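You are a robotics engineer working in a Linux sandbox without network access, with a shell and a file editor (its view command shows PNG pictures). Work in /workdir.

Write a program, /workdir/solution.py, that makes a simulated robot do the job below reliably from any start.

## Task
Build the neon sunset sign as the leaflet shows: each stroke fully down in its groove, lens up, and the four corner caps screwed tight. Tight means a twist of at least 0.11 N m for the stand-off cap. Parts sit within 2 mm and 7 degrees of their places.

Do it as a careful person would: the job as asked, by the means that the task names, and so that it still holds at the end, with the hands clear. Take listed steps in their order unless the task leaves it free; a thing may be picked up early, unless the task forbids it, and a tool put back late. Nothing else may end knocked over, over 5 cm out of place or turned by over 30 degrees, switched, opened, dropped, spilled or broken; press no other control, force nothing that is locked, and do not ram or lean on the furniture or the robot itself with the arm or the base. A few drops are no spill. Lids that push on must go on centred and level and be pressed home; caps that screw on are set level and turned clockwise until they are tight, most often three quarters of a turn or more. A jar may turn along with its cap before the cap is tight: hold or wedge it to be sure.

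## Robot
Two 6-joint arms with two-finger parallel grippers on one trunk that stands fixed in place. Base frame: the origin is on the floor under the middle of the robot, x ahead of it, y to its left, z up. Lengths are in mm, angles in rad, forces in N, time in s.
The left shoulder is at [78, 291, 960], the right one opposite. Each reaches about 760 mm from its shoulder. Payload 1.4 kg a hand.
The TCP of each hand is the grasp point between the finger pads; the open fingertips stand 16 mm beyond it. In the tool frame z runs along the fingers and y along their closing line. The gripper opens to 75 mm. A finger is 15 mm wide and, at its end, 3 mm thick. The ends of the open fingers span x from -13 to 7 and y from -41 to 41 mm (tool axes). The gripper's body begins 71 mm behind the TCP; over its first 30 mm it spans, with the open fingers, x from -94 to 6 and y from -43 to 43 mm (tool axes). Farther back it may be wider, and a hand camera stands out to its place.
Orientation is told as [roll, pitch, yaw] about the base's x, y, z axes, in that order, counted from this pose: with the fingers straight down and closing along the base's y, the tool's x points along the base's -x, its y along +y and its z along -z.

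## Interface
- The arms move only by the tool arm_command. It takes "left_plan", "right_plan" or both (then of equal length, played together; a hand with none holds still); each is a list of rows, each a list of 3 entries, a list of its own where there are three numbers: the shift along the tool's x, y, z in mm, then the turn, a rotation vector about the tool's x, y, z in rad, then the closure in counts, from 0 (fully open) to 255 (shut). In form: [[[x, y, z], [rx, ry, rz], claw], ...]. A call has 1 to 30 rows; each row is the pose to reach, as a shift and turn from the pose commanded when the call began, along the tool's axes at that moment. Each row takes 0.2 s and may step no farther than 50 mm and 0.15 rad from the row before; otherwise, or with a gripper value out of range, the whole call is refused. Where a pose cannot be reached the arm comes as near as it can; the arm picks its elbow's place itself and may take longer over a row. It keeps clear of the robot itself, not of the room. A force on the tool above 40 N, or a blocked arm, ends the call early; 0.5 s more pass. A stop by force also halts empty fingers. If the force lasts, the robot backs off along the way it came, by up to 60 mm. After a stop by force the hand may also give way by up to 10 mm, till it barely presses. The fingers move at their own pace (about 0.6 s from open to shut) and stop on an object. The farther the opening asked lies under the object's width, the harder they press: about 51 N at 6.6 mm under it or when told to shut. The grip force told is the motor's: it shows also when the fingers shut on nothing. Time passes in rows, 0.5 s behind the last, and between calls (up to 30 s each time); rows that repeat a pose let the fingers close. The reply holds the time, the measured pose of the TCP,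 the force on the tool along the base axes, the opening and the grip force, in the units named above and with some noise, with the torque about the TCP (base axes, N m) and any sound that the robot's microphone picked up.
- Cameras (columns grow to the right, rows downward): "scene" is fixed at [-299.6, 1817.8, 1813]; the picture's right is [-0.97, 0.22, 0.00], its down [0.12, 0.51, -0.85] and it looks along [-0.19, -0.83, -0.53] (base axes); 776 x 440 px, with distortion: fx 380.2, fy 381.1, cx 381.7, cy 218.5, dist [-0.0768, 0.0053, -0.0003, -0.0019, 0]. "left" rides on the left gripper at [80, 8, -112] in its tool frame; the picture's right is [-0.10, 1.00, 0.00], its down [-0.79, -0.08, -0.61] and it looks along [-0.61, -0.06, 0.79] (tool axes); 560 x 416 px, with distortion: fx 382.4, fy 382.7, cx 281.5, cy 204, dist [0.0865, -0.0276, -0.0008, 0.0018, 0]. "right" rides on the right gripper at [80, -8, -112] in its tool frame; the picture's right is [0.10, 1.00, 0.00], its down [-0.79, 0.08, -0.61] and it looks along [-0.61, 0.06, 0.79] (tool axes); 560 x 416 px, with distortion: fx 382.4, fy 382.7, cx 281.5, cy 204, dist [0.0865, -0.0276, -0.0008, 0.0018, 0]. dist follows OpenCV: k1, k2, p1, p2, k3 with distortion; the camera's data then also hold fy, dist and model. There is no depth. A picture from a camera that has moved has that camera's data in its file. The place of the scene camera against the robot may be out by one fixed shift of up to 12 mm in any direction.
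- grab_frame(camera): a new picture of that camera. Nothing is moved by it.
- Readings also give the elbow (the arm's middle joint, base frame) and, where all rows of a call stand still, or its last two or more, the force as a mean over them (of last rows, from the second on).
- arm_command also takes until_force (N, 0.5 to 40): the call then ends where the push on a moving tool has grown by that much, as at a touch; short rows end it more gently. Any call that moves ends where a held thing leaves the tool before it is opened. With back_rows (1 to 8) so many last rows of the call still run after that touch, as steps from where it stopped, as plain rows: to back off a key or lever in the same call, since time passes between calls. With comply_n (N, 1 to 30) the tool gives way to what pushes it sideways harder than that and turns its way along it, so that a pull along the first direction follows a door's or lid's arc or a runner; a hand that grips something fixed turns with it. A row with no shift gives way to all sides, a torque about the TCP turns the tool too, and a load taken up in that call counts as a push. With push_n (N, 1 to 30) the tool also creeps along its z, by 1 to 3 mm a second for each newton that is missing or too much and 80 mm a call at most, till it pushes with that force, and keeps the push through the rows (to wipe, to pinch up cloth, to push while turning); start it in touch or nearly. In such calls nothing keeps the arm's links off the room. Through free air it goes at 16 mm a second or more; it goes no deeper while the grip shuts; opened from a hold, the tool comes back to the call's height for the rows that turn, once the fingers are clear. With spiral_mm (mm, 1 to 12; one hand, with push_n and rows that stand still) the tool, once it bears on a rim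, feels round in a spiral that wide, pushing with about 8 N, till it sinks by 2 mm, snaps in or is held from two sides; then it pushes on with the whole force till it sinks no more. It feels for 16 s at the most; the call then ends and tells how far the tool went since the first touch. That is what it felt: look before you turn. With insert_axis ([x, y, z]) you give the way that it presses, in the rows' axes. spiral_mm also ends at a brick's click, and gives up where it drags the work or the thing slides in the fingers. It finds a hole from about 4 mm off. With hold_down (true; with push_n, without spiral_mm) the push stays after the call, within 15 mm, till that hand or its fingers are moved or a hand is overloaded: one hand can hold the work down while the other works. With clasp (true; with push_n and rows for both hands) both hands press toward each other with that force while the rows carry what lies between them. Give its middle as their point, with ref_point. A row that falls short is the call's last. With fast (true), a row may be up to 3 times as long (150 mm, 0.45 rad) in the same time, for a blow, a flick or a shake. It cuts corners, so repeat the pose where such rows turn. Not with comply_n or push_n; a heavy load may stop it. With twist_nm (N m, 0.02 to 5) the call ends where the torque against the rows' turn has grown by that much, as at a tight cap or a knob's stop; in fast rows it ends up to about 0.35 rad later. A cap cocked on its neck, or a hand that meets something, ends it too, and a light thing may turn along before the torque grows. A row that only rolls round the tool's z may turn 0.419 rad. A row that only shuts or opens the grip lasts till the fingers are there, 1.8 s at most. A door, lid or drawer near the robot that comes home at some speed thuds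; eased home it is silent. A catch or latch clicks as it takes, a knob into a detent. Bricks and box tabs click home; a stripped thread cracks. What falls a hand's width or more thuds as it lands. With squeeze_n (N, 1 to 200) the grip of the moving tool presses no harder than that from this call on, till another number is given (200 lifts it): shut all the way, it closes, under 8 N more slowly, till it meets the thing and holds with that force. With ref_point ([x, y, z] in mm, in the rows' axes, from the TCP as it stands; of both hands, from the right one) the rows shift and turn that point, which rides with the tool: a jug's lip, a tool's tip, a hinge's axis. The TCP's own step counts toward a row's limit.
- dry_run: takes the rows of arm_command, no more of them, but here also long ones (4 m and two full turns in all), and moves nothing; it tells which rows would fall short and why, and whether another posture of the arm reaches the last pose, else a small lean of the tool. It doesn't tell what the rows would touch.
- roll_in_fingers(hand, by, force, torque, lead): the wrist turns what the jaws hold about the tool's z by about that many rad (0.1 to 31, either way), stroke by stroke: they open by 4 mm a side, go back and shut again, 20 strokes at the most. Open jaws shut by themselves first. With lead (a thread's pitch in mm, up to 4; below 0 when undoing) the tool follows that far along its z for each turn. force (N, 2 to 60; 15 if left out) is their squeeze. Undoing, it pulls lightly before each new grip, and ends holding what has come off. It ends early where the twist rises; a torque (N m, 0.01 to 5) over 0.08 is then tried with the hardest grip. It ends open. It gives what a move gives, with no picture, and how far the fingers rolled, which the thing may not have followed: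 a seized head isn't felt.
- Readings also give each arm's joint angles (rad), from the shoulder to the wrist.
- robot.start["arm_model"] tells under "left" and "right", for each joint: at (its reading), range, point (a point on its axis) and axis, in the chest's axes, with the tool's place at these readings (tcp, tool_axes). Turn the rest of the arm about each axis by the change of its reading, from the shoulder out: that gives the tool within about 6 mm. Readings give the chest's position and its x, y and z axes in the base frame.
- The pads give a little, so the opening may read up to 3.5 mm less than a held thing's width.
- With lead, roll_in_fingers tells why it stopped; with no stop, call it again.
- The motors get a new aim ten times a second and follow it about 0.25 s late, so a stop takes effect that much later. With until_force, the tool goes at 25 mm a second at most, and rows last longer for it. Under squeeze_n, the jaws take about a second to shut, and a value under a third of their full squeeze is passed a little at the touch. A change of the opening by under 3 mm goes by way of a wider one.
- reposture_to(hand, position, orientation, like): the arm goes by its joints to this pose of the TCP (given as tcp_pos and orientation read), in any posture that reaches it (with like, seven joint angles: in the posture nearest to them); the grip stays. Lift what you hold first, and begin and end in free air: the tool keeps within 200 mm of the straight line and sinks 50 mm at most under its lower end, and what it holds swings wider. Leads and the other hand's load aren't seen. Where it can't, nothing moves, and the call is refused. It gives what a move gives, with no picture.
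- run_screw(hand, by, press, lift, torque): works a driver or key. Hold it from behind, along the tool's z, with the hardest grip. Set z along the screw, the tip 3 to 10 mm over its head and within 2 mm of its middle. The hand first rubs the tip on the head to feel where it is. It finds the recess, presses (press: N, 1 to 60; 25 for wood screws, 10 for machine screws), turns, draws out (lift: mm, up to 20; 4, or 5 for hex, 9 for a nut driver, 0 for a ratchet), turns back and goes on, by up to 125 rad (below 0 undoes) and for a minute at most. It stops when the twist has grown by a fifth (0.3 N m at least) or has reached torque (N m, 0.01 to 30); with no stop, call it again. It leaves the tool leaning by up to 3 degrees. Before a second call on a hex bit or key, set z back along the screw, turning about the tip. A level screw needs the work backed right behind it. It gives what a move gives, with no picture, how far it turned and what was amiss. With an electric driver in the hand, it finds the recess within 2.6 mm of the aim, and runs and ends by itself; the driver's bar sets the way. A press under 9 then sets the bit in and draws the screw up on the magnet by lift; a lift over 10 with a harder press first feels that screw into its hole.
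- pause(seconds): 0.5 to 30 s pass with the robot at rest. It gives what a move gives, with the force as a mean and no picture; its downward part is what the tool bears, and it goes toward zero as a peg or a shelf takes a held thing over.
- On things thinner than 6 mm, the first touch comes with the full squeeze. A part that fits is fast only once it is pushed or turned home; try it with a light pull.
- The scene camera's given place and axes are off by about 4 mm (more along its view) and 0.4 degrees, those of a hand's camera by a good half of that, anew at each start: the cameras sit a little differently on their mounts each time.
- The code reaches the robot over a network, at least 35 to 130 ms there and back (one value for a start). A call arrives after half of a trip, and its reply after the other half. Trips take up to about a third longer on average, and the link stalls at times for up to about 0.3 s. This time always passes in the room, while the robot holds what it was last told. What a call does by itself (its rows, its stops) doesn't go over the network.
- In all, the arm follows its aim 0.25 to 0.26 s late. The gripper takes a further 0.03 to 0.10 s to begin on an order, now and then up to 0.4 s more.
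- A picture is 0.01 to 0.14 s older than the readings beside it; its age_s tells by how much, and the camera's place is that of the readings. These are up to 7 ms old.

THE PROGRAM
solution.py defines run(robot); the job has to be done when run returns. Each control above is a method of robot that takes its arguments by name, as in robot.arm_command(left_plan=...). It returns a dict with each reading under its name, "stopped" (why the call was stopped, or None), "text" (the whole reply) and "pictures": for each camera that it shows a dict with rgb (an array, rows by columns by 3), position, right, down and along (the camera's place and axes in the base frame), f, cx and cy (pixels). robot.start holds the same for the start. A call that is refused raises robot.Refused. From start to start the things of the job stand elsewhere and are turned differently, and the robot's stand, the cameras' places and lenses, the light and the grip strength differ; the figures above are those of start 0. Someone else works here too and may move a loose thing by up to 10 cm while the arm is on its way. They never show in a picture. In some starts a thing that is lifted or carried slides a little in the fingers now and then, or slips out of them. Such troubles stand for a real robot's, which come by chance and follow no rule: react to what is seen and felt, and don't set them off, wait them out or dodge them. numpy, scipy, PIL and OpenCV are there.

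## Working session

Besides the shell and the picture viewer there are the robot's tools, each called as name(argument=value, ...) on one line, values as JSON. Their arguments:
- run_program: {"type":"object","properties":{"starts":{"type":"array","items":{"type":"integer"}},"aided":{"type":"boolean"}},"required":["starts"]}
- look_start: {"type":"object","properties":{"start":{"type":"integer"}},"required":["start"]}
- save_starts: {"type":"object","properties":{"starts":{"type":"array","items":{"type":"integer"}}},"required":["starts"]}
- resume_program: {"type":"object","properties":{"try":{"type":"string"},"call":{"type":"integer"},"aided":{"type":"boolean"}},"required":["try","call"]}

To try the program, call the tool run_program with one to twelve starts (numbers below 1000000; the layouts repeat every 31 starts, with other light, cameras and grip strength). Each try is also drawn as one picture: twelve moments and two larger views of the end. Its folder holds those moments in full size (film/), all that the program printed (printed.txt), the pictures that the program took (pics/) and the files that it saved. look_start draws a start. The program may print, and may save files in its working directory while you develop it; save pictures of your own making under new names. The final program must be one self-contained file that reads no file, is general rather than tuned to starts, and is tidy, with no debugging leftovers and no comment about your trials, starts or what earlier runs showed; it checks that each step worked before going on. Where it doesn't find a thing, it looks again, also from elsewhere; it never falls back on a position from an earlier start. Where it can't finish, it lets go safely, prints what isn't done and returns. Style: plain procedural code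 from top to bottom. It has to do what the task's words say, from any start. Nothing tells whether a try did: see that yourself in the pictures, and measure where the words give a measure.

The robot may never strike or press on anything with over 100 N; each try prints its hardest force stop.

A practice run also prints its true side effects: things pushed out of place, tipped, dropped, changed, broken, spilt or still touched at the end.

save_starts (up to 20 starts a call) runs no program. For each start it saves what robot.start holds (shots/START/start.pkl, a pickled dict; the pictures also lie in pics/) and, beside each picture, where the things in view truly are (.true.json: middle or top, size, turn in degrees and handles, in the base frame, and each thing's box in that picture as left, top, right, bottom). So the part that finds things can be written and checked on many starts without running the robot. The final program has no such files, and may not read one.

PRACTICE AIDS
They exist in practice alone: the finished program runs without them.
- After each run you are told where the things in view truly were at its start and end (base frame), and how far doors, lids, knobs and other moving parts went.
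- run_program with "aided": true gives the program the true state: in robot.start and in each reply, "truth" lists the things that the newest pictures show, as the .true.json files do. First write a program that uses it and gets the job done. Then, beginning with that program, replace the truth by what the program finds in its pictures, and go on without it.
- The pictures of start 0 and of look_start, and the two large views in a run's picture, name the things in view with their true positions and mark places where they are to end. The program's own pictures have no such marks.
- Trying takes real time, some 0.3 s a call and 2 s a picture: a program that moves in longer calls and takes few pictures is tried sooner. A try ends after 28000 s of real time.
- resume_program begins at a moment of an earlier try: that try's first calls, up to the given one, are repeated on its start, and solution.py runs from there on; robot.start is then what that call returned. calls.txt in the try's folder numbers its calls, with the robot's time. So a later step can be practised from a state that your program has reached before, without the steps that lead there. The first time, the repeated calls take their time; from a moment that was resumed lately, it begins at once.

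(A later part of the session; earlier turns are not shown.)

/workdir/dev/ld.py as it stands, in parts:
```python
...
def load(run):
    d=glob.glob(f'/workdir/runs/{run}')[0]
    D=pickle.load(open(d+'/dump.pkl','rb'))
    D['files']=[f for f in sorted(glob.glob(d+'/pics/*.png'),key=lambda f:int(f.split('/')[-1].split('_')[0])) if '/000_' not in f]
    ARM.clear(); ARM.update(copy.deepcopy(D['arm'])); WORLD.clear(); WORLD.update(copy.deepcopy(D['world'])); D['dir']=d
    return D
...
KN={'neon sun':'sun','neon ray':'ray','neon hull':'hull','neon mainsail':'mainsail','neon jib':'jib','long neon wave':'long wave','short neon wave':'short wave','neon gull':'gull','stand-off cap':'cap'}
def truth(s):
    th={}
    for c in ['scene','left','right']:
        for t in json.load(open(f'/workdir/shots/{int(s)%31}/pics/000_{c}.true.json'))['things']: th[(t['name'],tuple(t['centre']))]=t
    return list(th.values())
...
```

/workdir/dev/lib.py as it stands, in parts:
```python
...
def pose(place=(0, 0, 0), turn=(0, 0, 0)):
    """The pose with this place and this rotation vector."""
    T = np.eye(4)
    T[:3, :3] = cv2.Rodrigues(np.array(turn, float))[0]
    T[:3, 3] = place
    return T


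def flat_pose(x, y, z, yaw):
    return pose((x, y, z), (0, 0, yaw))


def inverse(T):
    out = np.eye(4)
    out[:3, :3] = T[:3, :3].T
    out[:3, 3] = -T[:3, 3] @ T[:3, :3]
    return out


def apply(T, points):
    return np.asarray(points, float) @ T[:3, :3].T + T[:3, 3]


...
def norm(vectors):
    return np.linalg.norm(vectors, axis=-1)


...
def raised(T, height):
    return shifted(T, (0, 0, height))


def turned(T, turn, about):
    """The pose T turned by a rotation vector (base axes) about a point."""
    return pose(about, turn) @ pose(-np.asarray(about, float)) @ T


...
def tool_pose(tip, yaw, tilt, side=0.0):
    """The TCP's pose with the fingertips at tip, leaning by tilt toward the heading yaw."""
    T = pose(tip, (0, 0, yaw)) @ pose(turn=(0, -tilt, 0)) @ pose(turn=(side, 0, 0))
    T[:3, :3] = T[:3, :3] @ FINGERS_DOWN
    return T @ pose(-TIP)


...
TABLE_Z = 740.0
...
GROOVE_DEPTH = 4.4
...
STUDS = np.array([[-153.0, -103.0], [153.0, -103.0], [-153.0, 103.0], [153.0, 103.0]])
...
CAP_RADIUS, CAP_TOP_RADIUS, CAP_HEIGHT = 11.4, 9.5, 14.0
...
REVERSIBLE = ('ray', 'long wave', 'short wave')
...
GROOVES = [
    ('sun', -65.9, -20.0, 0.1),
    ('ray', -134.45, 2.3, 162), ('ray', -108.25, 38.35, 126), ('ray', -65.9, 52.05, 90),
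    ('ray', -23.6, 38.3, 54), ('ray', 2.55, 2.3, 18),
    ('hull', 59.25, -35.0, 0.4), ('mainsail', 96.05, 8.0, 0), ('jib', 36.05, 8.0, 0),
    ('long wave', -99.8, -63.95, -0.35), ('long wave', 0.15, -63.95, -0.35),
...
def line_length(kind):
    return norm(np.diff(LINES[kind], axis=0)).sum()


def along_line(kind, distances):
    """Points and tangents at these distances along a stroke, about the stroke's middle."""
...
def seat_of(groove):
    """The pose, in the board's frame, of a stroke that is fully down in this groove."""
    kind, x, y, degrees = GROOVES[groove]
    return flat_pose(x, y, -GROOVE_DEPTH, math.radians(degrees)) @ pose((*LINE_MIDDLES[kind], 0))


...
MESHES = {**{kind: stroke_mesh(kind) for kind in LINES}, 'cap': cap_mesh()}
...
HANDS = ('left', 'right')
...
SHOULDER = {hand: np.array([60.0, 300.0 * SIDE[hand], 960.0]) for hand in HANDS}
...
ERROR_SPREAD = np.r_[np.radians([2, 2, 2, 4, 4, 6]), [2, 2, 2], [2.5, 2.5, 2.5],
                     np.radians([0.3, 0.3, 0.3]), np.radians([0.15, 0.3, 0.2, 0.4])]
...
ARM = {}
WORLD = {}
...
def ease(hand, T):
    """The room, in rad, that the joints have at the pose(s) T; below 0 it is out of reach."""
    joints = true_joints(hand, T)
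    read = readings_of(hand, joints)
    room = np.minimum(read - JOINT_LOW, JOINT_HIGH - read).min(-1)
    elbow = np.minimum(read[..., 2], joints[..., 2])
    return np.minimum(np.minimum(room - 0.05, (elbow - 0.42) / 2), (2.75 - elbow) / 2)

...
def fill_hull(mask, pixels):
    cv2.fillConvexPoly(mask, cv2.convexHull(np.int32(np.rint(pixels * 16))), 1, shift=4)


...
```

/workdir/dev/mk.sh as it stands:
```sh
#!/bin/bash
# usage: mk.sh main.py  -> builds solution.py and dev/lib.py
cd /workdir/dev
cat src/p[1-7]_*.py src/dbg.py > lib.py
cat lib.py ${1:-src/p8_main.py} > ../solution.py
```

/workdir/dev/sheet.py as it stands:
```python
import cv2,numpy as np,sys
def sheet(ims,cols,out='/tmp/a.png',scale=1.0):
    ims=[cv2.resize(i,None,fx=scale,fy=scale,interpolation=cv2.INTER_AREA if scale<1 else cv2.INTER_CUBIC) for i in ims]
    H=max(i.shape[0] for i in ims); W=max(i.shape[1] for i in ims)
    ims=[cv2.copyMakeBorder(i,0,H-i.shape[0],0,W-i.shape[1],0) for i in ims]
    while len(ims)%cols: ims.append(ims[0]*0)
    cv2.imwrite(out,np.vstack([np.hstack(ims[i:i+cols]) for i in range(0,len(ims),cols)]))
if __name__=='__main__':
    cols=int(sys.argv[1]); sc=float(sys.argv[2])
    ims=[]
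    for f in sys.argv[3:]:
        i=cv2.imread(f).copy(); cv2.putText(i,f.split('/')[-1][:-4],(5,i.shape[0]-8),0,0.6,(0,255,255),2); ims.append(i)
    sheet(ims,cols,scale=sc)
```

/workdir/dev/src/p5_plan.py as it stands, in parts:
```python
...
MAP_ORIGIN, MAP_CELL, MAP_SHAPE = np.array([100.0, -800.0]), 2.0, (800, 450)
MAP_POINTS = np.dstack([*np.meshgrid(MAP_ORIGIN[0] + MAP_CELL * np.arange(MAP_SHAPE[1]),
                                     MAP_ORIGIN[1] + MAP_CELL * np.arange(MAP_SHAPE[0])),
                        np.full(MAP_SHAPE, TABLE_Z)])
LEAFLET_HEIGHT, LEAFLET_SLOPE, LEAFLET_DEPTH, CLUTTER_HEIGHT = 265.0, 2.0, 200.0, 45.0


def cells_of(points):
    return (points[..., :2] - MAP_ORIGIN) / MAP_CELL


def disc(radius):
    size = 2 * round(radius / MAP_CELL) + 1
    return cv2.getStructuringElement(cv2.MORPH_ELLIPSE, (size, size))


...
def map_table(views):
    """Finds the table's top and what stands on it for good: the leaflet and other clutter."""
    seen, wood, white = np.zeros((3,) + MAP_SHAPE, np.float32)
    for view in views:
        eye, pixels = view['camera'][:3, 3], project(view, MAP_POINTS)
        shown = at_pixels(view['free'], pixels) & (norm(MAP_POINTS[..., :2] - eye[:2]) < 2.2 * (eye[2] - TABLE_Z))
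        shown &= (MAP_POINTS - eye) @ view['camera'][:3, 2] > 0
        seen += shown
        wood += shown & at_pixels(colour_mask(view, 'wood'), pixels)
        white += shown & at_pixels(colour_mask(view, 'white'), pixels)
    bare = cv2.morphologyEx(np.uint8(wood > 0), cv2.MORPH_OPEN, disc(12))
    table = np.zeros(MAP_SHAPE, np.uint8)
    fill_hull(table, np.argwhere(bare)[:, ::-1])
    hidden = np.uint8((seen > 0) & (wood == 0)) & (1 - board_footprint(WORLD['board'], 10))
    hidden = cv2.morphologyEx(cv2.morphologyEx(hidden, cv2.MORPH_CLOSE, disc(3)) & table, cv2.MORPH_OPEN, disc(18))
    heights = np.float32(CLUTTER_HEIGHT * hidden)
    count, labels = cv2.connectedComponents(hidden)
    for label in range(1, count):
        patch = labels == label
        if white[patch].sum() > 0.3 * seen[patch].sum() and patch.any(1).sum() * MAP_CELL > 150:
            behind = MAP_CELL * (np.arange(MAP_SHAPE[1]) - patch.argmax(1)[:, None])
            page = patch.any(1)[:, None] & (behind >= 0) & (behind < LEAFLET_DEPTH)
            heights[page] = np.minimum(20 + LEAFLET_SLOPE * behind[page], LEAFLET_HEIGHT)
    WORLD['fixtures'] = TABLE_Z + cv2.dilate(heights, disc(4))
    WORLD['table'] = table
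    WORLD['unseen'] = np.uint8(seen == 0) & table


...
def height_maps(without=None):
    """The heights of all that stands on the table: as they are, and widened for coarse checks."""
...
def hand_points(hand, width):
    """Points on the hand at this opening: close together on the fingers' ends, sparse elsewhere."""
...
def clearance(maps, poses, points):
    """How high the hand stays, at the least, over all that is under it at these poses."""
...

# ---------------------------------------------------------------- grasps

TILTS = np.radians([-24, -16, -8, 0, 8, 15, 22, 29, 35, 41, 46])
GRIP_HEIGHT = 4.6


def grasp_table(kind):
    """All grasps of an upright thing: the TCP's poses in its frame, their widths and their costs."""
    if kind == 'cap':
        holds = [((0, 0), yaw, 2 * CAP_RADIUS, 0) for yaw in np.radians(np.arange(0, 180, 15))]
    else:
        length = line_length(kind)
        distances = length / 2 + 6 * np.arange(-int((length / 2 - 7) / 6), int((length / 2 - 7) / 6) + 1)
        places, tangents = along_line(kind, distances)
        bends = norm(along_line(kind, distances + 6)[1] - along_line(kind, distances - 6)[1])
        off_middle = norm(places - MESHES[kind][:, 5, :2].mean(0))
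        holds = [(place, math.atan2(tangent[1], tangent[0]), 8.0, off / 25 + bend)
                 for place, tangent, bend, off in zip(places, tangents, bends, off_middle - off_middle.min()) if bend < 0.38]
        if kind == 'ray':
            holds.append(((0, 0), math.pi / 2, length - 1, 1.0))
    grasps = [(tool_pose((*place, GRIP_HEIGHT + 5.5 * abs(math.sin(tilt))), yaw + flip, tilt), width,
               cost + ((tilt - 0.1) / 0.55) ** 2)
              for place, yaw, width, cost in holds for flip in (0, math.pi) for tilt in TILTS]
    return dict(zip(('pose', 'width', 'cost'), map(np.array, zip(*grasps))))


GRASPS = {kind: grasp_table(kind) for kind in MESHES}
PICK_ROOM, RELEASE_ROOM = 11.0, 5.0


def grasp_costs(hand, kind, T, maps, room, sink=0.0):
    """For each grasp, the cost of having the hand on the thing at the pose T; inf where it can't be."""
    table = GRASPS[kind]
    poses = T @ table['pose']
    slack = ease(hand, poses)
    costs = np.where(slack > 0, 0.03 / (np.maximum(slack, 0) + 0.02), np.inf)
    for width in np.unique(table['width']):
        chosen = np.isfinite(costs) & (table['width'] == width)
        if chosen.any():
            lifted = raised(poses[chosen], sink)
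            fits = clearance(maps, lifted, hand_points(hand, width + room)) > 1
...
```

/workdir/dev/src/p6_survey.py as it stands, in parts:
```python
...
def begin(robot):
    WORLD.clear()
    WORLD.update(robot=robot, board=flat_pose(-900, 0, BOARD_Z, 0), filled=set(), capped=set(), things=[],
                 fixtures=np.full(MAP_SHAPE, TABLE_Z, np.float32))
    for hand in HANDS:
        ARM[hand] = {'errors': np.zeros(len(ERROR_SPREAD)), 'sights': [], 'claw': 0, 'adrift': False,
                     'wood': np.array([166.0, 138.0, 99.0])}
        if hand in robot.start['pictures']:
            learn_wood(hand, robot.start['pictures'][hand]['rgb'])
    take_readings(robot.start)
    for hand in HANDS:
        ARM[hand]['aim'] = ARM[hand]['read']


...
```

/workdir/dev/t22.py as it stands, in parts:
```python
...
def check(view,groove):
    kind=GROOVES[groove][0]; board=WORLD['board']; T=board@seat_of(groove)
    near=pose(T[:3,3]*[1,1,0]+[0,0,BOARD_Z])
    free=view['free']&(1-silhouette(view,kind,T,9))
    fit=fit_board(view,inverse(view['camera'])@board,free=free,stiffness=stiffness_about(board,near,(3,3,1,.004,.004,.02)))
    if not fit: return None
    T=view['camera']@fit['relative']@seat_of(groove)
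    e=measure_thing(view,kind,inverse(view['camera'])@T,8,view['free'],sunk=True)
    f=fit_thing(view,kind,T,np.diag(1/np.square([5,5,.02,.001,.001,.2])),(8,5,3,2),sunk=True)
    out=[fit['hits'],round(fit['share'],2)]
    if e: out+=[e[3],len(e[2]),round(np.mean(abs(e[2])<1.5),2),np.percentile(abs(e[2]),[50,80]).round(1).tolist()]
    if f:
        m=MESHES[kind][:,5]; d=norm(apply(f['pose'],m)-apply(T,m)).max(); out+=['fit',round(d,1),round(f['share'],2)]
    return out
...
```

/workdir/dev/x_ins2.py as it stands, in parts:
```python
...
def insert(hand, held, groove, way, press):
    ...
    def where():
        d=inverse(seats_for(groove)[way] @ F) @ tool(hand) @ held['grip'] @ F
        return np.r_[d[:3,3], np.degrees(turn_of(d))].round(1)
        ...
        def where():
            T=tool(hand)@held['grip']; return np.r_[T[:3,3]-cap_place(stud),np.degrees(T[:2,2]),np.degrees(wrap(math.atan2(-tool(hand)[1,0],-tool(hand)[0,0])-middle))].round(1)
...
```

View /tmp/a.png

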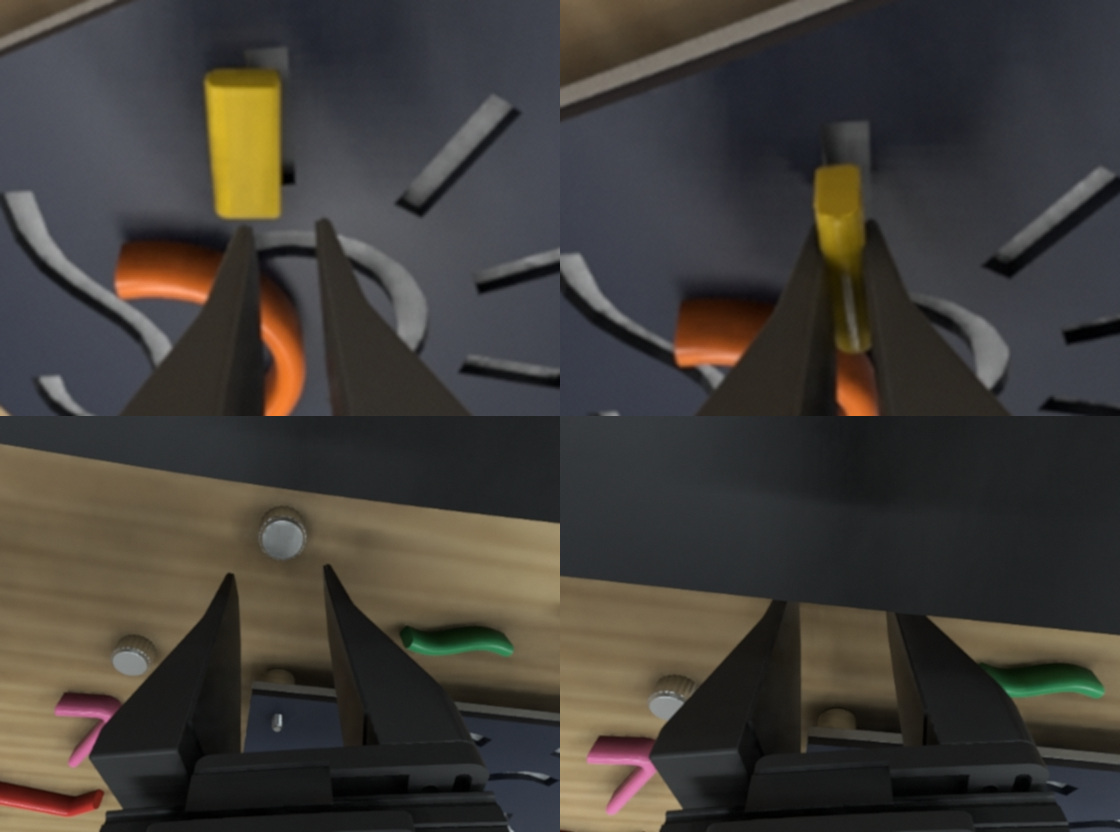

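```bash
cd /workdir/dev; sed -i 's/    if e: out/    if e and len(e[2]): out/' t22.py; python t22.py 2>/dev/null | sed 's/np.float64//g; s/neon //; s/_start/_/; s/[(),]//g' | awk '{printf "%s%s", $0, (NR%2? "  ||  ":"\n")}'; sed -n 66,70p ../runs/015_start25/calls.txt; grep -B1 -A6 "CAP 0" ../runs/015_start25/log.txt | cut -c1-150 | tail -7
```

```text
015_0 125 gull 0 0.0 [125 0.48 np.int6460 57 0.44 [1.6 2.3] 'fit' 1.0 0.55]  ||  013_25 89 hull 0 0.0 [309 0.93 np.int6471 71 0.69 [0.8 1.9] 'fit' 0.8 0.86]
014_0 98 hull 0 0.0 [329 0.9 np.int6475 68 0.93 [0.8 1.1] 'fit' 1.0 0.8]  ||  015_0 70 hull 0 0.0 [325 0.91 np.int6476 69 0.83 [0.7 1.4] 'fit' 0.9 0.84]
015_24 70 hull 0 0.0 [228 0.56 np.int64108 74 0.55 [1.3 2.7] 'fit' 0.7 0.42]  ||  013_0 110 jib 0 0.0 [126 0.61 np.int6495 91 0.78 [1.0 1.5] 'fit' 0.8 0.84]
013_25 99 jib 0 0.0 [215 0.82 np.int6481 79 0.92 [0.4 1.1] 'fit' 0.6 0.91]  ||  014_0 125 jib 0 0.0 [140 0.7 np.int6483 83 0.95 [0.5 1.0] 'fit' 0.3 0.9]
015_24 77 jib 0 0.0 [233 0.88 np.int6495 93 0.94 [0.4 1.1] 'fit' 0.6 0.84]  ||  013_25 109 long wave 0 0.0 [175 0.67 np.int6467 66 0.94 [0.5 0.9] 'fit' 0.3 0.9]
013_3 79 long wave 0 0.0 [152 0.61 np.int6476 69 0.7 [0.8 4.2] 'fit' 0.8 0.66]  ||  015_0 94 long wave 0 0.0 [162 0.63 np.int6470 70 0.99 [0.9 1.3] 'fit' 0.5 0.9]
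015_0 101 long wave 0 0.0 [171 0.57 np.int6469 68 0.97 [0.4 0.9] 'fit' 0.4 0.93]  ||  015_24 94 long wave 0 0.0 [244 0.84 np.int6480 72 0.43 [1.6 2.0] 'fit' 1.3 0.86]
014_0 111 mainsail 0 0.0 [67 0.63 np.int64150 84 0.43 [1.8 3.4] 'fit' 3.1 0.29]  ||  015_0 77 mainsail 0 0.0 [58 0.59 np.int64141 83 0.64 [1.2 3.2] 'fit' 1.5 0.36]
013_0 49 ray 0 0.0 [199 0.85 np.int6438 38 0.97 [0.2 0.5] 'fit' 0.3 0.97]  ||  013_0 79 ray 0 0.0 [177 0.76 np.int6444 43 1.0 [0.4 0.6] 'fit' 0.2 1.0]
013_25 79 ray 0 0.0 [271 0.72 np.int6447 45 0.82 [0.4 1.2] 'fit' 0.9 0.93]  ||  013_3 49 ray 0 0.0 [211 0.86 np.int6440 39 0.92 [1.0 1.2] 'fit' 0.6 0.95]
014_0 57 ray 0 0.0 [247 0.8 np.int6447 47 0.87 [1.0 1.4] 'fit' 0.8 0.94]  ||  014_24 57 ray 0 0.0 [141 0.84 np.int6447 47 1.0 [0.4 0.5] 'fit' 0.2 1.0]
015_0 56 ray 0 0.0 [96 0.68 np.int6447 47 0.94 [0.7 1.2] 'fit' 0.7 1.0]  ||  015_0 63 ray 0 0.0 [318 0.86 np.int6447 47 0.98 [0.4 0.7] 'fit' 0.4 0.98]
015_24 46 ray 0 0.0 [149 0.87 np.int6447 47 1.0 [0.5 0.9] 'fit' 0.5 1.0]  ||  015_24 53 ray 0 0.0 [132 0.92 np.int6447 47 1.0 [0.4 0.8] 'fit' 0.3 0.94]
015_24 60 ray 0 0.0 [328 0.83 np.int6446 46 1.0 [0.6 0.9] 'fit' 0.3 0.87]  ||  013_24 103 short wave 0 0.0 [74 0.46 np.int6441 41 0.71 [0.4 2.1] 'fit' 0.9 0.93]
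013_3 109 short wave 0 0.0 [143 0.72 np.int6462 42 0.6 [1.4 2.0] 'fit' 1.4 0.6]  ||  015_0 108 short wave 0 0.0 [70 0.48 np.int6452 49 0.59 [1.4 3.7] 'fit' 2.2 0.51]
015_0 118 short wave 0 0.0 [150 0.55 np.int6464 53 0.85 [1.0 1.3] 'fit' 1.2 0.78]  ||  015_24 101 short wave 0 0.0 [99 0.63 np.int6452 51 0.76 [0.5 1.8] 'fit' 0.2 0.73]
015_24 108 short wave 0 0.0 [153 0.54 np.int6461 55 0.76 [0.7 2.5] 'fit' 0.6 0.6]  ||  013_0 39 sun 0 0.0 [245 0.95 np.int6484 82 0.95 [0.7 1.2] 'fit' 0.6 0.95]
015_24 39 sun 0 0.0 [362 0.88 np.int64102 98 0.9 [0.6 1.1] 'fit' 0.6 0.85]  ||  013_3 119 gull 25 11.0 [47 0.39 np.int6442 11 0.64 [1.4 2.5] 'fit' 11.7 0.24]
015_24 118 gull 0 5.0 None  ||  013_0 90 hull 15 7.0 [278 0.87 np.int6466 58 0.24 [3.9 5.6] 'fit' 3.1 0.5]
013_24 63 hull 0 5.0 [180 0.5 np.int64110 17 0.12 [5.4 7.0] 'fit' 6.2 0.06]  ||  014_24 98 hull 5 6.0 [246 0.55 np.int6486 55 0.0 [4.5 7.1] 'fit' 7.7 0.41]
013_24 73 jib 0 5.0 [210 0.8 np.int6484 56 0.38 [1.9 7.5] 'fit' 4.0 0.61]  ||  014_24 111 jib 0 5.0 [229 0.9 np.int6495 59 0.63 [1.1 6.7] 'fit' 4.0 0.64]
015_0 87 jib 0 5.0 [135 0.71 np.int6495 49 0.31 [2.4 3.0] 'fit' 6.0 0.58]  ||  013_0 120 long wave 19 6.0 [134 0.7 np.int6464 61 0.23 [3.7 6.5] 'fit' 2.9 0.38]
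013_24 83 long wave 1 6.0 [165 0.68 np.int6466 52 0.23 [3.2 4.3] 'fit' 4.3 0.66]  ||  013_24 93 long wave 13 4.0 [122 0.44 np.int6453 41 0.46 [1.8 3.6] 'fit' 1.6 0.36]
013_3 69 long wave 22 11.0 [137 0.67 np.int6462 42 0.17 [3.3 6.1] 'fit' 2.7 0.59]  ||  013_3 89 long wave 22 11.0 [141 0.82 np.int6452 26 0.27 [4.6 7.3] 'fit' 2.5 0.15]
014_24 125 long wave 2 6.0 [195 0.68 np.int6471 68 0.32 [2.2 4.6] 'fit' 2.5 0.61]  ||  015_24 87 long wave 0 5.0 [220 0.8 np.int6473 57 0.19 [3.7 5.8] 'fit' 6.5 0.62]
013_0 100 mainsail 0 5.0 [10 0.06 np.int64161 43 0.14 [5.0 7.3] 'fit' 19.8 0.06]  ||  013_0 59 ray 90 -2.0 [120 0.83 np.int6423 17 0.12 [6.6 7.0] 'fit' 3.7 0.6]
013_0 69 ray 90 -2.0 [172 0.79 np.int6447 23 0.04 [5.7 7.0] 'fit' 5.1 0.53]  ||  013_24 49 ray 20 2.0 [139 0.8 np.int6441 41 0.24 [2.0 5.3] 'fit' 2.6 0.66]
013_25 49 ray 18 2.0 [142 0.83 np.int6442 42 0.4 [2.2 4.9] 'fit' 2.4 0.68]  ||  013_25 59 ray 20 2.0 [85 0.53 np.int6427 11 0.09 [3.1 4.3] 'fit' 2.4 0.34]
013_25 69 ray 10 6.0 [200 0.71 np.int6446 32 0.12 [4.4 6.7] 'fit' 6.2 0.57]  ||  013_3 59 ray 38 6.0 [112 0.67]
014_0 70 ray 3 5.0 [123 0.87 np.int6447 32 0.0 [7.7 8.6] 'fit' 4.2 0.83]  ||  014_0 84 ray 9 5.0 [332 0.9 np.int6444 40 0.57 [1.4 3.2] 'fit' 1.8 0.85]
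014_24 70 ray 10 6.0 [129 0.92 np.int6447 43 0.77 [0.5 3.0] 'fit' 1.7 0.87]  ||  014_24 84 ray 53 1.0 [325 0.82 np.int6447 33 0.3 [2.6 3.5] 'fit' 1.3 0.45]
015_0 49 ray 90 -2.0 [250 0.81 np.int6447 21 0.0 [6.0 6.8] 'fit' 4.5 0.37]  ||  013_24 113 short wave 19 8.0 [112 0.4 np.int6457 29 0.28 [5.7 8.1] 'fit' 5.9 0.21]
013_3 99 short wave 16 7.0 [56 0.4 np.int6453 37 0.35 [4.4 6.2] 'fit' 5.2 0.45]  ||  013_24 39 sun 0 5.0 [361 0.87 np.int64103 39 0.1 [6.6 7.6] 'fit' 8.2 0.4]
013_25 39 sun 0 5.0 [216 0.94 np.int6491 68 0.15 [4.2 5.2] 'fit' 3.2 0.53]  ||  013_3 39 sun 0 5.0 [366 0.92 np.int64100 59 0.07 [5.5 6.8] 'fit' 7.0 0.55]
014_0 43 sun 0 5.0 [49 0.21 np.int6490 39 0.21 [4.1 6.1] 'fit' 7.8 0.28]  ||  014_24 43 sun 0 5.0 [385 0.88 np.int64103 56 0.04 [5.7 8.1] 'fit' 8.1 0.49]
66 103.6 s grab_frame
67 105.0 s arm_command
68 106.1 s arm_command
69 106.2 s grab_frame
70 111.1 s arm_command
[93 c64 v29] CAP 0 [327.73, 193.64, 770.0] left radius 288.09 tilt 0.0 0.0 sweep 151.83 [226.03, -125.64]
[104 c66 v30]   refit cap [0.09, -0.88, 0.0] -0.43 39 0.98
[104 c66 v30]   settle [-0.23, 0.59, -30.82] [0.42, 0.01, -0.4]
[105 c67 v30]   settle [0.68, 1.38, -4.62] [0.36, 0.0, -0.22]
[106 c68 v30]   settle [-0.71, -0.25, 0.64] [0.06, -0.12, -0.0]
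[106 c69 v31] CAP 3 [537.83, -109.57, 770.0] right radius 514.38 tilt 8.0 8.0 sweep 151.83 [272.12, 122.74]
[118 c73 v32]   refit cap [1.7, 1.27, 0.0] -3.37 37 0.92
```

```bash
cd /workdir/dev; ls ../runs/015_start25/film | head -20; cat > /tmp/s.py <<'E'
import sys; sys.path.insert(0,'/workdir/dev')
from ld import *
im=cv2.imread('/workdir/shots/25/pics/000_scene.png'); c=json.load(open('/workdir/shots/25/pics/000_scene.json')); print(c)
z=4; x0,y0=130,100
big=cv2.resize(im[y0:y0+220,x0:x0+250],None,fx=z,fy=z,interpolation=cv2.INTER_CUBIC)
big=(255*(big/255.)**0.6).astype(np.uint8)
R=np.c_[c['right'],c['down'],c['along']]; 
def pr(P):
    p=(np.array(P,float)-c['position'])@R
    uv=cv2.projectPoints(p.reshape(-1,1,3),np.zeros(3),np.zeros(3),np.array([[c['f'],0,c['cx']],[0,c['fy'],c['cy']],[0,0,1]]),np.array(c['dist']))[0][:,0]
    return ((uv-[x0,y0]+.5)*z).astype(int)
for P,col in [([[165,y,860] for y in range(-350,351,50)],(0,0,255)),([[205,y,740] for y in range(-350,351,50)],(0,255,0)),([[60,300,960],[60,-300,960]],(255,255,0))]:
    for p in pr(P): cv2.circle(big,p.tolist(),2,col,-1)
cv2.imwrite('/tmp/a.png',big)
E
python /tmp/s.py
```

```text
00_0s.png
01_19s.png
02_38s.png
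03_57s.png
04_76s.png
05_104s.png
06_118s.png
07_139s.png
08_172s.png
09_204s.png
10_242s.png
11_272s.png
{'position': [-70.1, -1150.3, 2134.1], 'right': [0.9795, 0.2016, 0.0], 'down': [0.1484, -0.7214, -0.6765], 'along': [-0.1364, 0.6626, -0.7365], 'f': 437.0, 'cx': 381.7, 'cy': 218.5, 'fy': 438.1, 'dist': [-0.0768, 0.0053, -0.0003, -0.0019, 0], 'model': 'radial', 'age_s': 0.044}
```

View /tmp/a.png

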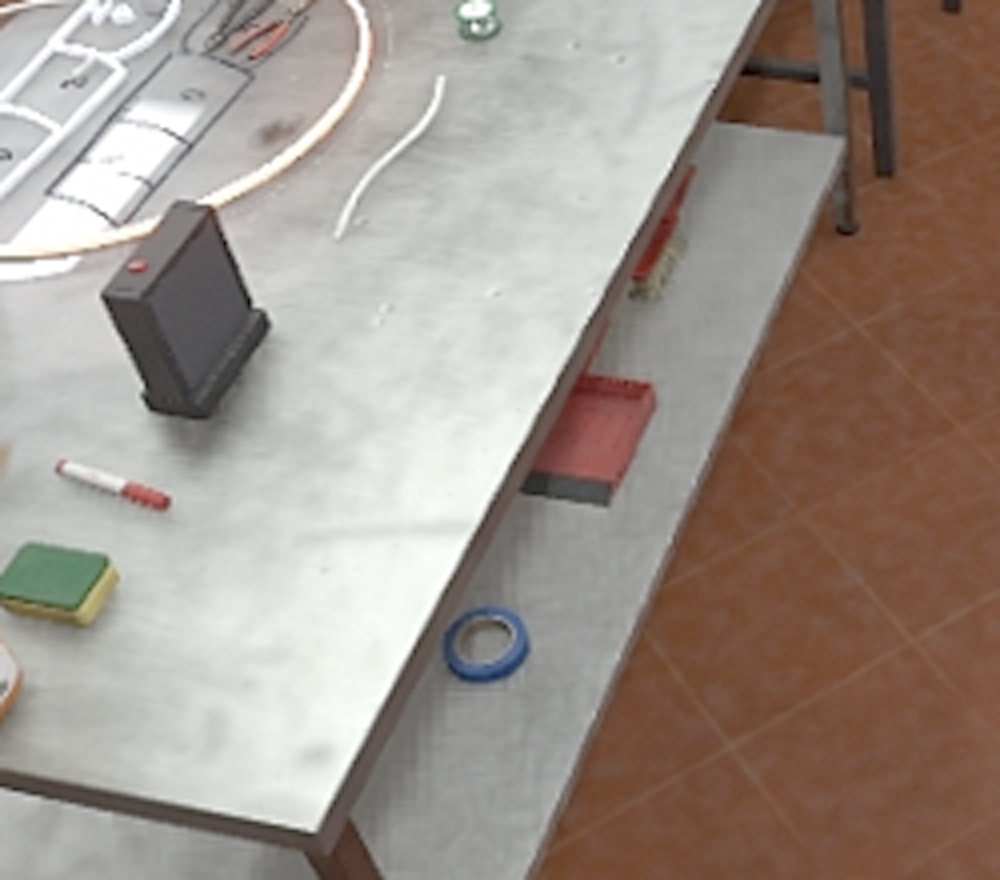

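```bash
cd /workdir/dev; sed -i 's/z=4; x0,y0=130,100/z=4; x0,y0=340,90/; s/y0+220,x0:x0+250/y0+170,x0:x0+220/' /tmp/s.py; python /tmp/s.py >/dev/null
```

```text
(no output)
```

View /tmp/a.png

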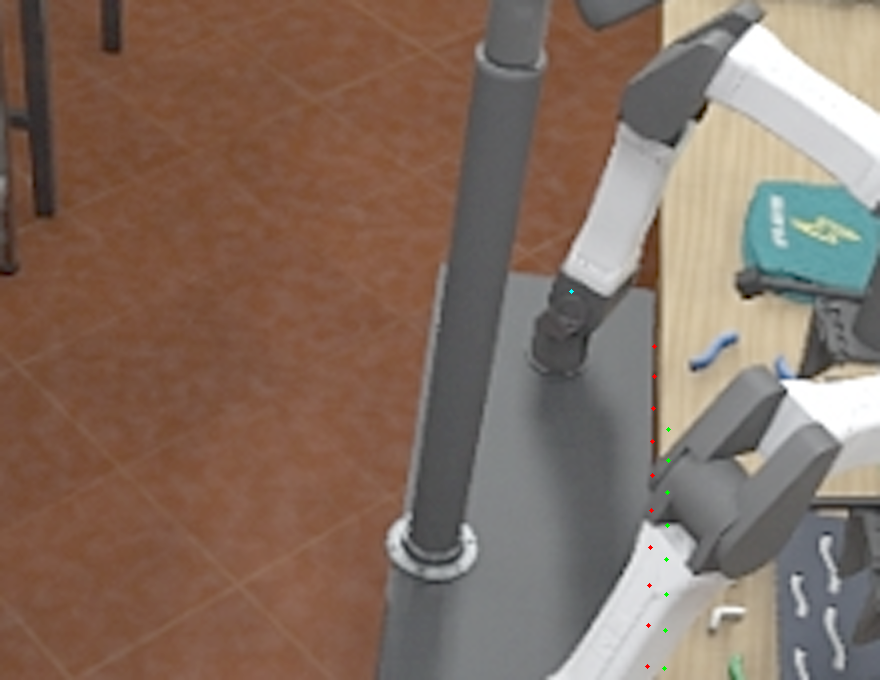

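```bash
cd /workdir/dev; cp -r src src_v1; python - <<'E'
s=open('src/p5_plan.py').read()
head=s[:s.index('# ---------------------------------------------------------------- grasps')]
head=head.replace('''def cells_of(points):''','''# The plate that carries the arms, with room for a hand's camera to see past its edge.
PLATE = np.float32(np.where((MAP_POINTS[..., 0] < 170) & (np.abs(MAP_POINTS[..., 1]) < 480), 890, TABLE_Z))


def cells_of(points):''').replace("200.0, 45.0\n\n\n# The plate","200.0, 45.0\n# The plate")
head=head.replace("WORLD['fixtures'] = TABLE_Z + cv2.dilate(heights, disc(4))","WORLD['fixtures'] = np.maximum(PLATE, TABLE_Z + cv2.dilate(heights, disc(4)))")
tail='''# ---------------------------------------------------------------- grasps

TILTS = np.radians([-32, -24, -16, -8, 0, 8, 15, 22, 29, 35, 41, 46, 50])
GRIP_HEIGHT = 4.6
PICK_ROOM, RELEASE_ROOM = 11.0, 6.0
# Closing jaws turn a stroke that lies askew between them: degrees, added opening and cost.
SKEWS = [(0, 0, 0), (22, 10, 2.0), (-22, 10, 2.0), (42, 22, 4.0), (-42, 22, 4.0)]


def hold_at(place, yaw, tilt):
    """The TCP's pose for holding a thing whose foot is at this place."""
    return tool_pose(np.add(place, (0, 0, GRIP_HEIGHT + 5.5 * abs(math.sin(tilt)))), yaw, tilt)


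def grasp_table(kind):
    """All grasps of an upright thing: the TCP's poses in its frame, their places, widths and costs."""
    if kind == 'cap':
        holds = [((0, 0), yaw, 2 * CAP_RADIUS, 0) for yaw in np.radians(np.arange(0, 180, 15))]
    else:
        length = line_length(kind)
        distances = length / 2 + 6 * np.arange(-int((length / 2 - 7) / 6), int((length / 2 - 7) / 6) + 1)
        places, tangents = along_line(kind, distances)
        bends = norm(along_line(kind, distances + 6)[1] - along_line(kind, distances - 6)[1])
        off_middle = norm(places - MESHES[kind][:, 5, :2].mean(0))
        holds = [(place, math.atan2(tangent[1], tangent[0]), 8.0, off / 25 + bend)
                 for place, tangent, bend, off in zip(places, tangents, bends, off_middle - off_middle.min()) if bend < 0.38]
        if kind == 'ray':
            holds.append(((0, 0), math.pi / 2, length - 1, 1.0))
    grasps = [(hold_at((*place, 0), yaw + flip, tilt), (*place, 0), width, cost + ((tilt - 0.1) / 0.55) ** 2)
              for place, yaw, width, cost in holds for flip in (0, math.pi) for tilt in TILTS]
    return dict(zip(('pose', 'place', 'width', 'cost'), map(np.array, zip(*grasps))))


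GRASPS = {kind: grasp_table(kind) for kind in MESHES}


def reach_costs(hand, poses):
    """How awkward these poses are for an arm; inf where it can't reach them."""
    slack = ease(hand, poses)
    return np.where(slack > 0, 0.12 / (np.maximum(slack, 0) + 0.05), np.inf)


def pose_costs(hand, poses, openings, maps):
    """The costs of having the hand at these poses with these openings; inf where it can't be."""
    costs = reach_costs(hand, poses)
    for opening in np.unique(openings):
        chosen = np.isfinite(costs) & (openings == opening)
        if chosen.any():
            fits = clearance(maps, poses[chosen], hand_points(hand, opening)) > 1
            roomy = clearance(maps, poses[chosen], hand_points(hand, opening + 6)) > 1
            costs[chosen] += np.where(fits, 0.6 * ~roomy, np.inf)
    return costs


def skewed(kind, grasp, degrees):
    return turned(GRASPS[kind]['pose'][grasp], (0, 0, math.radians(degrees)), GRASPS[kind]['place'][grasp])


def pick_costs(hand, thing, maps):
    """For each grasp the cost of picking a thing up with it, and the number of the skew it takes."""
    table, costs = GRASPS[thing['kind']], []
    for degrees, wider, extra in SKEWS:
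        holds = np.array([skewed(thing['kind'], grasp, degrees) for grasp in range(len(table['pose']))])
        costs.append(extra + table['cost'] + np.where((table['width'] > 8) & (degrees != 0), np.inf, 0)
                     + pose_costs(hand, thing['pose'] @ holds, table['width'] + PICK_ROOM + wider, maps))
        if np.isfinite(costs[0]).any():
            break
    return np.min(costs, 0), np.argmin(costs, 0)


# ---------------------------------------------------------------- ways into the grooves

# A stroke goes in tilted, with an end or a corner first; these are the directions of such leads.
LEAD_DIRECTIONS = {'sun': (50, 90, 130), 'ray': (0, 180), 'hull': (240, 296), 'mainsail': (225, 330),
                   'jib': (208, 56), 'long wave': (-15, 165), 'short wave': (-15, 165), 'gull': (37, 143, 270)}
LEAD_TILTS = [(math.radians(9), 0.0), (math.radians(5), 1.5)]


def lead_frame(kind, degrees):
    line, angle = MESHES[kind][:, 5, :2], math.radians(degrees)
    return flat_pose(*line[np.argmax(line @ [math.cos(angle), math.sin(angle)])], 0, angle)


LEADS = {kind: [lead_frame(kind, degrees) for degrees in directions] for kind, directions in LEAD_DIRECTIONS.items()}


def led_in(lead, along, across, height, tilt):
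    """A stroke's pose, in its seat's frame, with its lead so far from its place and over the board."""
    return lead @ pose((along, across, GROOVE_DEPTH + height), (0, tilt, 0)) @ inverse(lead)


def seat_ways(groove):
    """The ways into a groove: the seat in the board's frame, the lead, its tilt and a cost."""
    kind, seat = GROOVES[groove][0], seat_of(groove)
    seats = [seat, seat @ pose(turn=(0, 0, math.pi))] if kind in REVERSIBLE else [seat]
    return [(seat, lead, tilt, cost) for seat in seats for lead in LEADS[kind] for tilt, cost in LEAD_TILTS]


def groove_costs(hand, groove, maps):
    """For each grasp the cost of setting a stroke into its groove with it, and the best way's number."""
    table, costs = GRASPS[GROOVES[groove][0]], []
    for seat, lead, tilt, cost in seat_ways(groove):
        seat = WORLD['board'] @ seat
        level = pose_costs(hand, raised(seat, 2.5) @ table['pose'], table['width'] + RELEASE_ROOM, maps)
        tilted = pose_costs(hand, seat @ led_in(lead, -2, 0, 1, tilt) @ table['pose'], table['width'], maps)
        costs.append(cost + np.maximum(level, tilted) + norm(table['place'] - lead[:3, 3]) / 40)
    return np.min(costs, 0), np.argmin(costs, 0)


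# ---------------------------------------------------------------- ways onto the studs

def stud_place(stud):
    return apply(WORLD['board'], [*STUDS[stud], 0])


def turning_way(hand, stud, maps):
    """The tool's tilt, middle heading and sweep with which a hand turns a stud's cap best; or None."""
    place = stud_place(stud)
    yaws = math.atan2(*(place - SHOULDER[hand])[1::-1]) + np.radians(np.arange(-120, 121, 4))
    ways = []
    for tilt in TILTS[TILTS >= 0]:
        poses = np.array([hold_at(place + [0, 0, 3], yaw, tilt) for yaw in yaws])
        fine = (ease(hand, poses) > 0.04) & (clearance(maps, poses, hand_points(hand, 2 * CAP_RADIUS + 8)) > 1)
        edges = np.nonzero(np.diff(np.r_[0, fine, 0]))[0]
        for first, last in zip(yaws[edges[::2]], yaws[edges[1::2] - 1]):
            ways.append({'tilt': tilt, 'middle': (first + last) / 2, 'sweep': min(last - first, 2.6)})
    best = max(ways, key=lambda way: way['sweep'] - 0.4 * way['tilt'], default=None)
    return best if best and best['sweep'] > 0.3 else None


def stud_costs(hand, stud, maps):
    """For each grasp the cost of setting a cap onto a stud with it, and the cap's yaw there."""
    table, way = GRASPS['cap'], turning_way(hand, stud, maps)
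    if way is None:
        return np.full(len(table['cost']), np.inf), np.zeros(len(table['cost']))
    yaws = way['middle'] - np.arctan2(table['pose'][:, 1, 1], table['pose'][:, 0, 1]) + math.pi / 2
    poses = np.array([flat_pose(*stud_place(stud) + [0, 0, 5], yaw) for yaw in yaws]) @ table['pose']
    return pose_costs(hand, poses, table['width'] + RELEASE_ROOM, maps) + 3 / way['sweep'], yaws


# ---------------------------------------------------------------- plans

def free_places(kind, maps, avoid=None):
    """Poses at which a thing can be set down on the open table, and how cramped each one is."""
    free = WORLD['table'] & (1 - WORLD['unseen']) & np.uint8(maps[0] <= TABLE_Z)
    room = MAP_CELL * cv2.distanceTransform(free if avoid is None else free & (1 - avoid), cv2.DIST_L2, 5)
    spots = MAP_POINTS[::12, ::12][room[::12, ::12] > 12]
    spots = spots[np.argsort(np.max([norm(spots - SHOULDER[hand]) for hand in HANDS], 0))][:260]
    yaws = [0] if kind == 'cap' else np.radians(np.arange(0, 360, 20))
    poses = np.array([flat_pose(*spot, yaw) for spot in spots for yaw in yaws]).reshape(-1, 4, 4)
    outline = MESHES[kind][0] if kind == 'cap' else MESHES[kind][:, [1, 9]].reshape(-1, 3)
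    cells = np.rint(cells_of(outline @ np.swapaxes(poses[:, :3, :3], 1, 2) + poses[:, None, :3, 3])).astype(int)
    least = room[np.clip(cells[..., 1], 0, MAP_SHAPE[0] - 1), np.clip(cells[..., 0], 0, MAP_SHAPE[1] - 1)].min(1)
    return poses[least > 20], 25 / np.minimum(least[least > 20], 45)


def best_legs(kind, places, costs, maps=None):
    """For each place the cheapest of both hands' few best grasps there: costs, hands and grasps."""
    table, legs = GRASPS[kind], []
    for hand in HANDS:
        for grasp in np.argsort(costs[hand])[:12]:
            if np.isfinite(costs[hand][grasp]):
                poses = places @ table['pose'][grasp]
                there = (reach_costs(hand, poses) if maps is None else
                         pose_costs(hand, poses, np.full(len(poses), table['width'][grasp] + PICK_ROOM), maps))
                legs.append((costs[hand][grasp] + there, hand, grasp))
    if not legs:
        return np.full(len(places), np.inf), None, None
    totals, hands, grasps = map(np.array, zip(*legs))
    return totals.min(0), hands[totals.argmin(0)], grasps[totals.argmin(0)]


def staging_plan(thing, first, second, avoid=None):
    """The best place on the table between a first and a second grasp, by their costs for each hand."""
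    kind, maps = thing['kind'], height_maps(without=thing)
    places, cramped = free_places(kind, maps, avoid)
    if not len(places):
        return None
    rough = cramped + sum(best_legs(kind, places, costs)[0] for costs in (first, second))
    chosen = np.argsort(rough)[:300]
    there, hands, grasps = best_legs(kind, places[chosen], first, maps)
    onward = best_legs(kind, places[chosen], second, maps)[0]
    best = np.argmin(cramped[chosen] + there + onward)
    if not np.isfinite(there[best] + onward[best]):
        return None
    return {'cost': there[best] + onward[best], 'onward': onward[best], 'hand': str(hands[best]),
            'grasp': grasps[best], 'place': places[chosen[best]]}


def plan_for(things, finish):
    """The next move for one of these things: to its goal, or to a place from where it can get there."""
    kind, maps, plans, picks = things[0]['kind'], height_maps(), [], []
    for thing in things:
        picks.append({hand: pick_costs(hand, thing, maps) for hand in HANDS})
        for hand, (costs, skews) in picks[-1].items():
            total = costs + finish[hand][0] + thing['troubles'].get(hand, 0)
            plans.append({'cost': total.min(), 'thing': thing, 'hand': hand, 'grasp': total.argmin(),
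                          'skew': skews[total.argmin()], 'way': finish[hand][1][total.argmin()]})
    best = min(plans, key=lambda plan: plan['cost'])
    onward = {hand: finish[hand][0] + GRASPS[kind]['cost'] for hand in HANDS}
    if best['cost'] < min(costs.min() for costs in onward.values()) + 3.5 + 3 * best['thing']['moves']:
        return best
    staged = []
    for thing, pick in zip(things, picks):
        plan = staging_plan(thing, {hand: pick[hand][0] + thing['troubles'].get(hand, 0) for hand in HANDS}, onward)
        if plan and plan['onward'] < best['cost'] - 2:
            staged.append(dict(plan, thing=thing, skew=pick[plan['hand']][1][plan['grasp']]))
    return min(staged, key=lambda plan: plan['cost'], default=best if np.isfinite(best['cost']) else None)
'''
open('src/p5_plan.py','w').write(head+tail)
s=open('src/p6_survey.py').read()
s=s.replace("fixtures=np.full(MAP_SHAPE, TABLE_Z, np.float32))","fixtures=PLATE)")
open('src/p6_survey.py','w').write(s)
E
./mk.sh x_ins2.py; cat > t23.py <<'E'
from ld import *
import sys,time
def setup(s,err=None):
    for h in HANDS: ARM[h]={'errors':np.zeros(len(ERROR_SPREAD)),'sights':[]}
    T=truth(s); b=[t for t in T if 'board' in t['name']][0]
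    WORLD.clear(); WORLD.update(filled=set(),capped=set(),board=flat_pose(*b['centre'][:2],770,math.radians(b['yaw'])))
    WORLD['things']=[{'kind':KN[t['name']],'pose':flat_pose(*t['centre'][:2],740,math.radians(t['yaw'])),'troubles':{},'moves':0} for t in T if t['name'] in KN]
    fx=PLATE.copy()
    for t in T:
        if t['name'] not in KN and 'board' not in t['name']:
            m=np.zeros(MAP_SHAPE,np.uint8); P=flat_pose(*t['centre'][:2],0,math.radians(t['yaw']))
            fill_hull(m,cells_of(apply(P,np.c_[np.sign(STUDS)*np.array(t['size'][:2])/2,np.zeros(4)])))
            if t['name']=='leaflet':
                behind=MAP_CELL*(np.arange(MAP_SHAPE[1])-m.argmax(1)[:,None]); fx=np.maximum(fx,m*(740+np.minimum(20+2*behind,265)))
            else: fx=np.maximum(fx,m*t['foot_top_z'][1])
    WORLD['fixtures']=np.float32(fx)
    front=min([t['pose'][0,3] for t in WORLD['things']]+[b['centre'][0]-120])-35
    WORLD['table']=np.uint8((MAP_POINTS[...,0]>max(front,195))&(MAP_POINTS[...,0]<front+700)&(abs(MAP_POINTS[...,1])<600)); WORLD['unseen']=0*WORLD['table']
def sim(s):
    setup(s); out=[]; t0=time.time()
    for g in range(20):
        kind=GROOVES[g][0] if g<16 else 'cap'; txt=''
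        for k in range(4):
            things=[t for t in WORLD['things'] if t['kind']==kind]
            if not things: txt+='?'; break
            maps=height_maps()
            finish={h:(groove_costs(h,g,maps) if g<16 else stud_costs(h,g-16,maps)) for h in HANDS}
            if not any(np.isfinite(f[0]).any() for f in finish.values()): txt+='GOAL'; break
            p=plan_for(things,finish)
            if not p:
                t=things[0]; txt+='NONE(%s %d)'%(kind,min(norm((apply(t['pose'],MESHES[kind][:,5])-SHOULDER[h])[:,:2]).min() for h in HANDS)); WORLD['things'].remove(t) if len(things)==1 else None; break
            if p['skew']: txt+='k%d'%p['skew']
            if 'place' in p: p['thing']['pose']=p['place']; p['thing']['moves']+=1; txt+='s'
            else:
                txt+='%.0f'%p['cost']; WORLD['things']=[t for t in WORLD['things'] if t is not p['thing']]
                if g>=16: txt+='/%.0f'%math.degrees(turning_way(p['hand'],g-16,maps)['sweep'])
                break
        (WORLD['filled'].add(g) if g<16 else WORLD['capped'].add(g-16)); out.append(txt)
    print(s,' '.join(out),'%.0fs'%(time.time()-t0),flush=True)
if __name__=='__main__':
    for s in sys.argv[1:]: sim(int(s))
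E
export OMP_NUM_THREADS=1; (python t23.py $(seq 0 2 30) > /tmp/o1 2>&1 & python t23.py $(seq 1 2 29) > /tmp/o2 2>&1; wait); cat /tmp/o1 /tmp/o2 | sort -n
```

```text
0 2 1 1 2 2 1 1 s1 1 1 2 3 2 ? 2 2 ? ? ? ? 3s
1 s1 1 2 s1 3 ? s1 3 3 1 2 2 1 1 1 2 ? ? ? ? 4s
2 2 1 2 2 3 2 3 2 2 2 1 2 1 ? 1 s2 ? ? ? ? 3s
3 1 1 1 2 2 ? s1 s1 1 2 2 3 1 ? 2 2 2/149 ? ? ? 3s
4 1 1 1 1 2 3 1 3 s1 2 2 2 1 2 s1 ? ? ? ? ? 4s
5 s1 1 1 1 1 2 s1 2 1 2 2 s2 1 2 1 ? ? ? ? ? 4s
6 2 2 2 2 2 4 4 s1 2 2 3 s1 1 2 s2 ? ? ? ? ? 4s
7 2 1 2 3 ? ? s1 s1 1 1 2 2 1 ? 2 s2 2/149 2/149 ? ? 3s
8 2 1 1 1 1 s1 s1 s1 2 2 3 s1 1 4 s3 ? ? ? ? ? 4s
9 1 1 1 2 ? ? 2 2 2 2 2 4 ? ? 2 ? 2/149 2/149 2/116 2/136 2s
10 1 1 1 2 2 ? 2 4 2 2 2 2 1 1 4 s2 ? ? ? ? 3s
11 3 2 1 2 2 s3 s4 s2 3 GOAL GOAL GOAL GOAL GOAL 1 ? ? ? ? ? 3s
12 3 3 3 s4 NONE(ray 698) ? 1 k1s1 4 2 2 3 1 2 s4 s4 ? ? ? ? 3s
13 2 1 2 3 ? ? 4 s1 1 1 2 3 1 2 s1 s1 2/149 ? ? ? 4s
14 1 1 1 2 ? ? 1 2 ? 2 2 ? 1 ? 1 ? 4/68 ? ? ? 2s
15 2 1 2 3 3 4 2 s1 2 1 2 2 1 2 s3 ? ? ? ? ? 3s
16 s2 2 3 4 ? ? s1 s1 s1 2 2 3 1 1 3 s2 2/149 ? ? ? 4s
17 s1 1 2 2 2 NONE(ray 707) s3 1 1 3 3 3 GOAL 3 1 ? ? ? ? ? 3s
18 1 1 1 1 1 1 2 3 2 1 2 2 1 ? s1 ? 2/149 ? ? ? 3s
19 4 6 3 s3 4 ? s1 s1 1 3 2 2 2 2 2 2 ? ? ? ? 3s
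20 2 1 2 2 3 ? 1 s1 s2 2 2 NONE(long wave 667) 1 2 s2 s2 ? ? ? ? 4s
21 2 1 1 2 s1 ? s1 2 s1 2 2 4 1 1 1 ? 2/149 ? ? ? 3s
22 1 1 1 2 2 2 s1 2 ? 2 2 2 1 ? 1 s2 2/149 ? ? ? 3s
23 2 1 1 2 3 ? 1 4 1 1 2 NONE(long wave 683) 1 2 s1 ? 2/149 ? ? ? 3s
24 2 1 1 1 2 3 4 s1 1 2 2 k2s2 1 2 s2 ? ? ? ? ? 4s
25 1 1 2 2 2 2 1 s1 1 2 2 2 1 1 s1 ? ? ? ? ? 3s
26 k4s1 1 1 4 k14 s1 4 3 s2 1 2 3 1 1 s2 ? ? ? ? ? 4s
27 3 1 3 ? ? ? s1 s1 s2 2 2 2 1 k4s1 s2 s2 2/149 2/149 ? ? 5s
28 3 1 1 s1 NONE(ray 698) NONE(ray 698) 4 2 4 1 2 2 1 1 s2 ? ? ? ? ? 4s
29 2 1 1 2 4 ? 2 s1 1 1 2 3 1 1 3 2 ? ? ? ? 3s
30 s1 1 2 2 2 ? s1 s2 3 1 1 1 1 ? 1 s2 2/149 ? ? ? 4s
```

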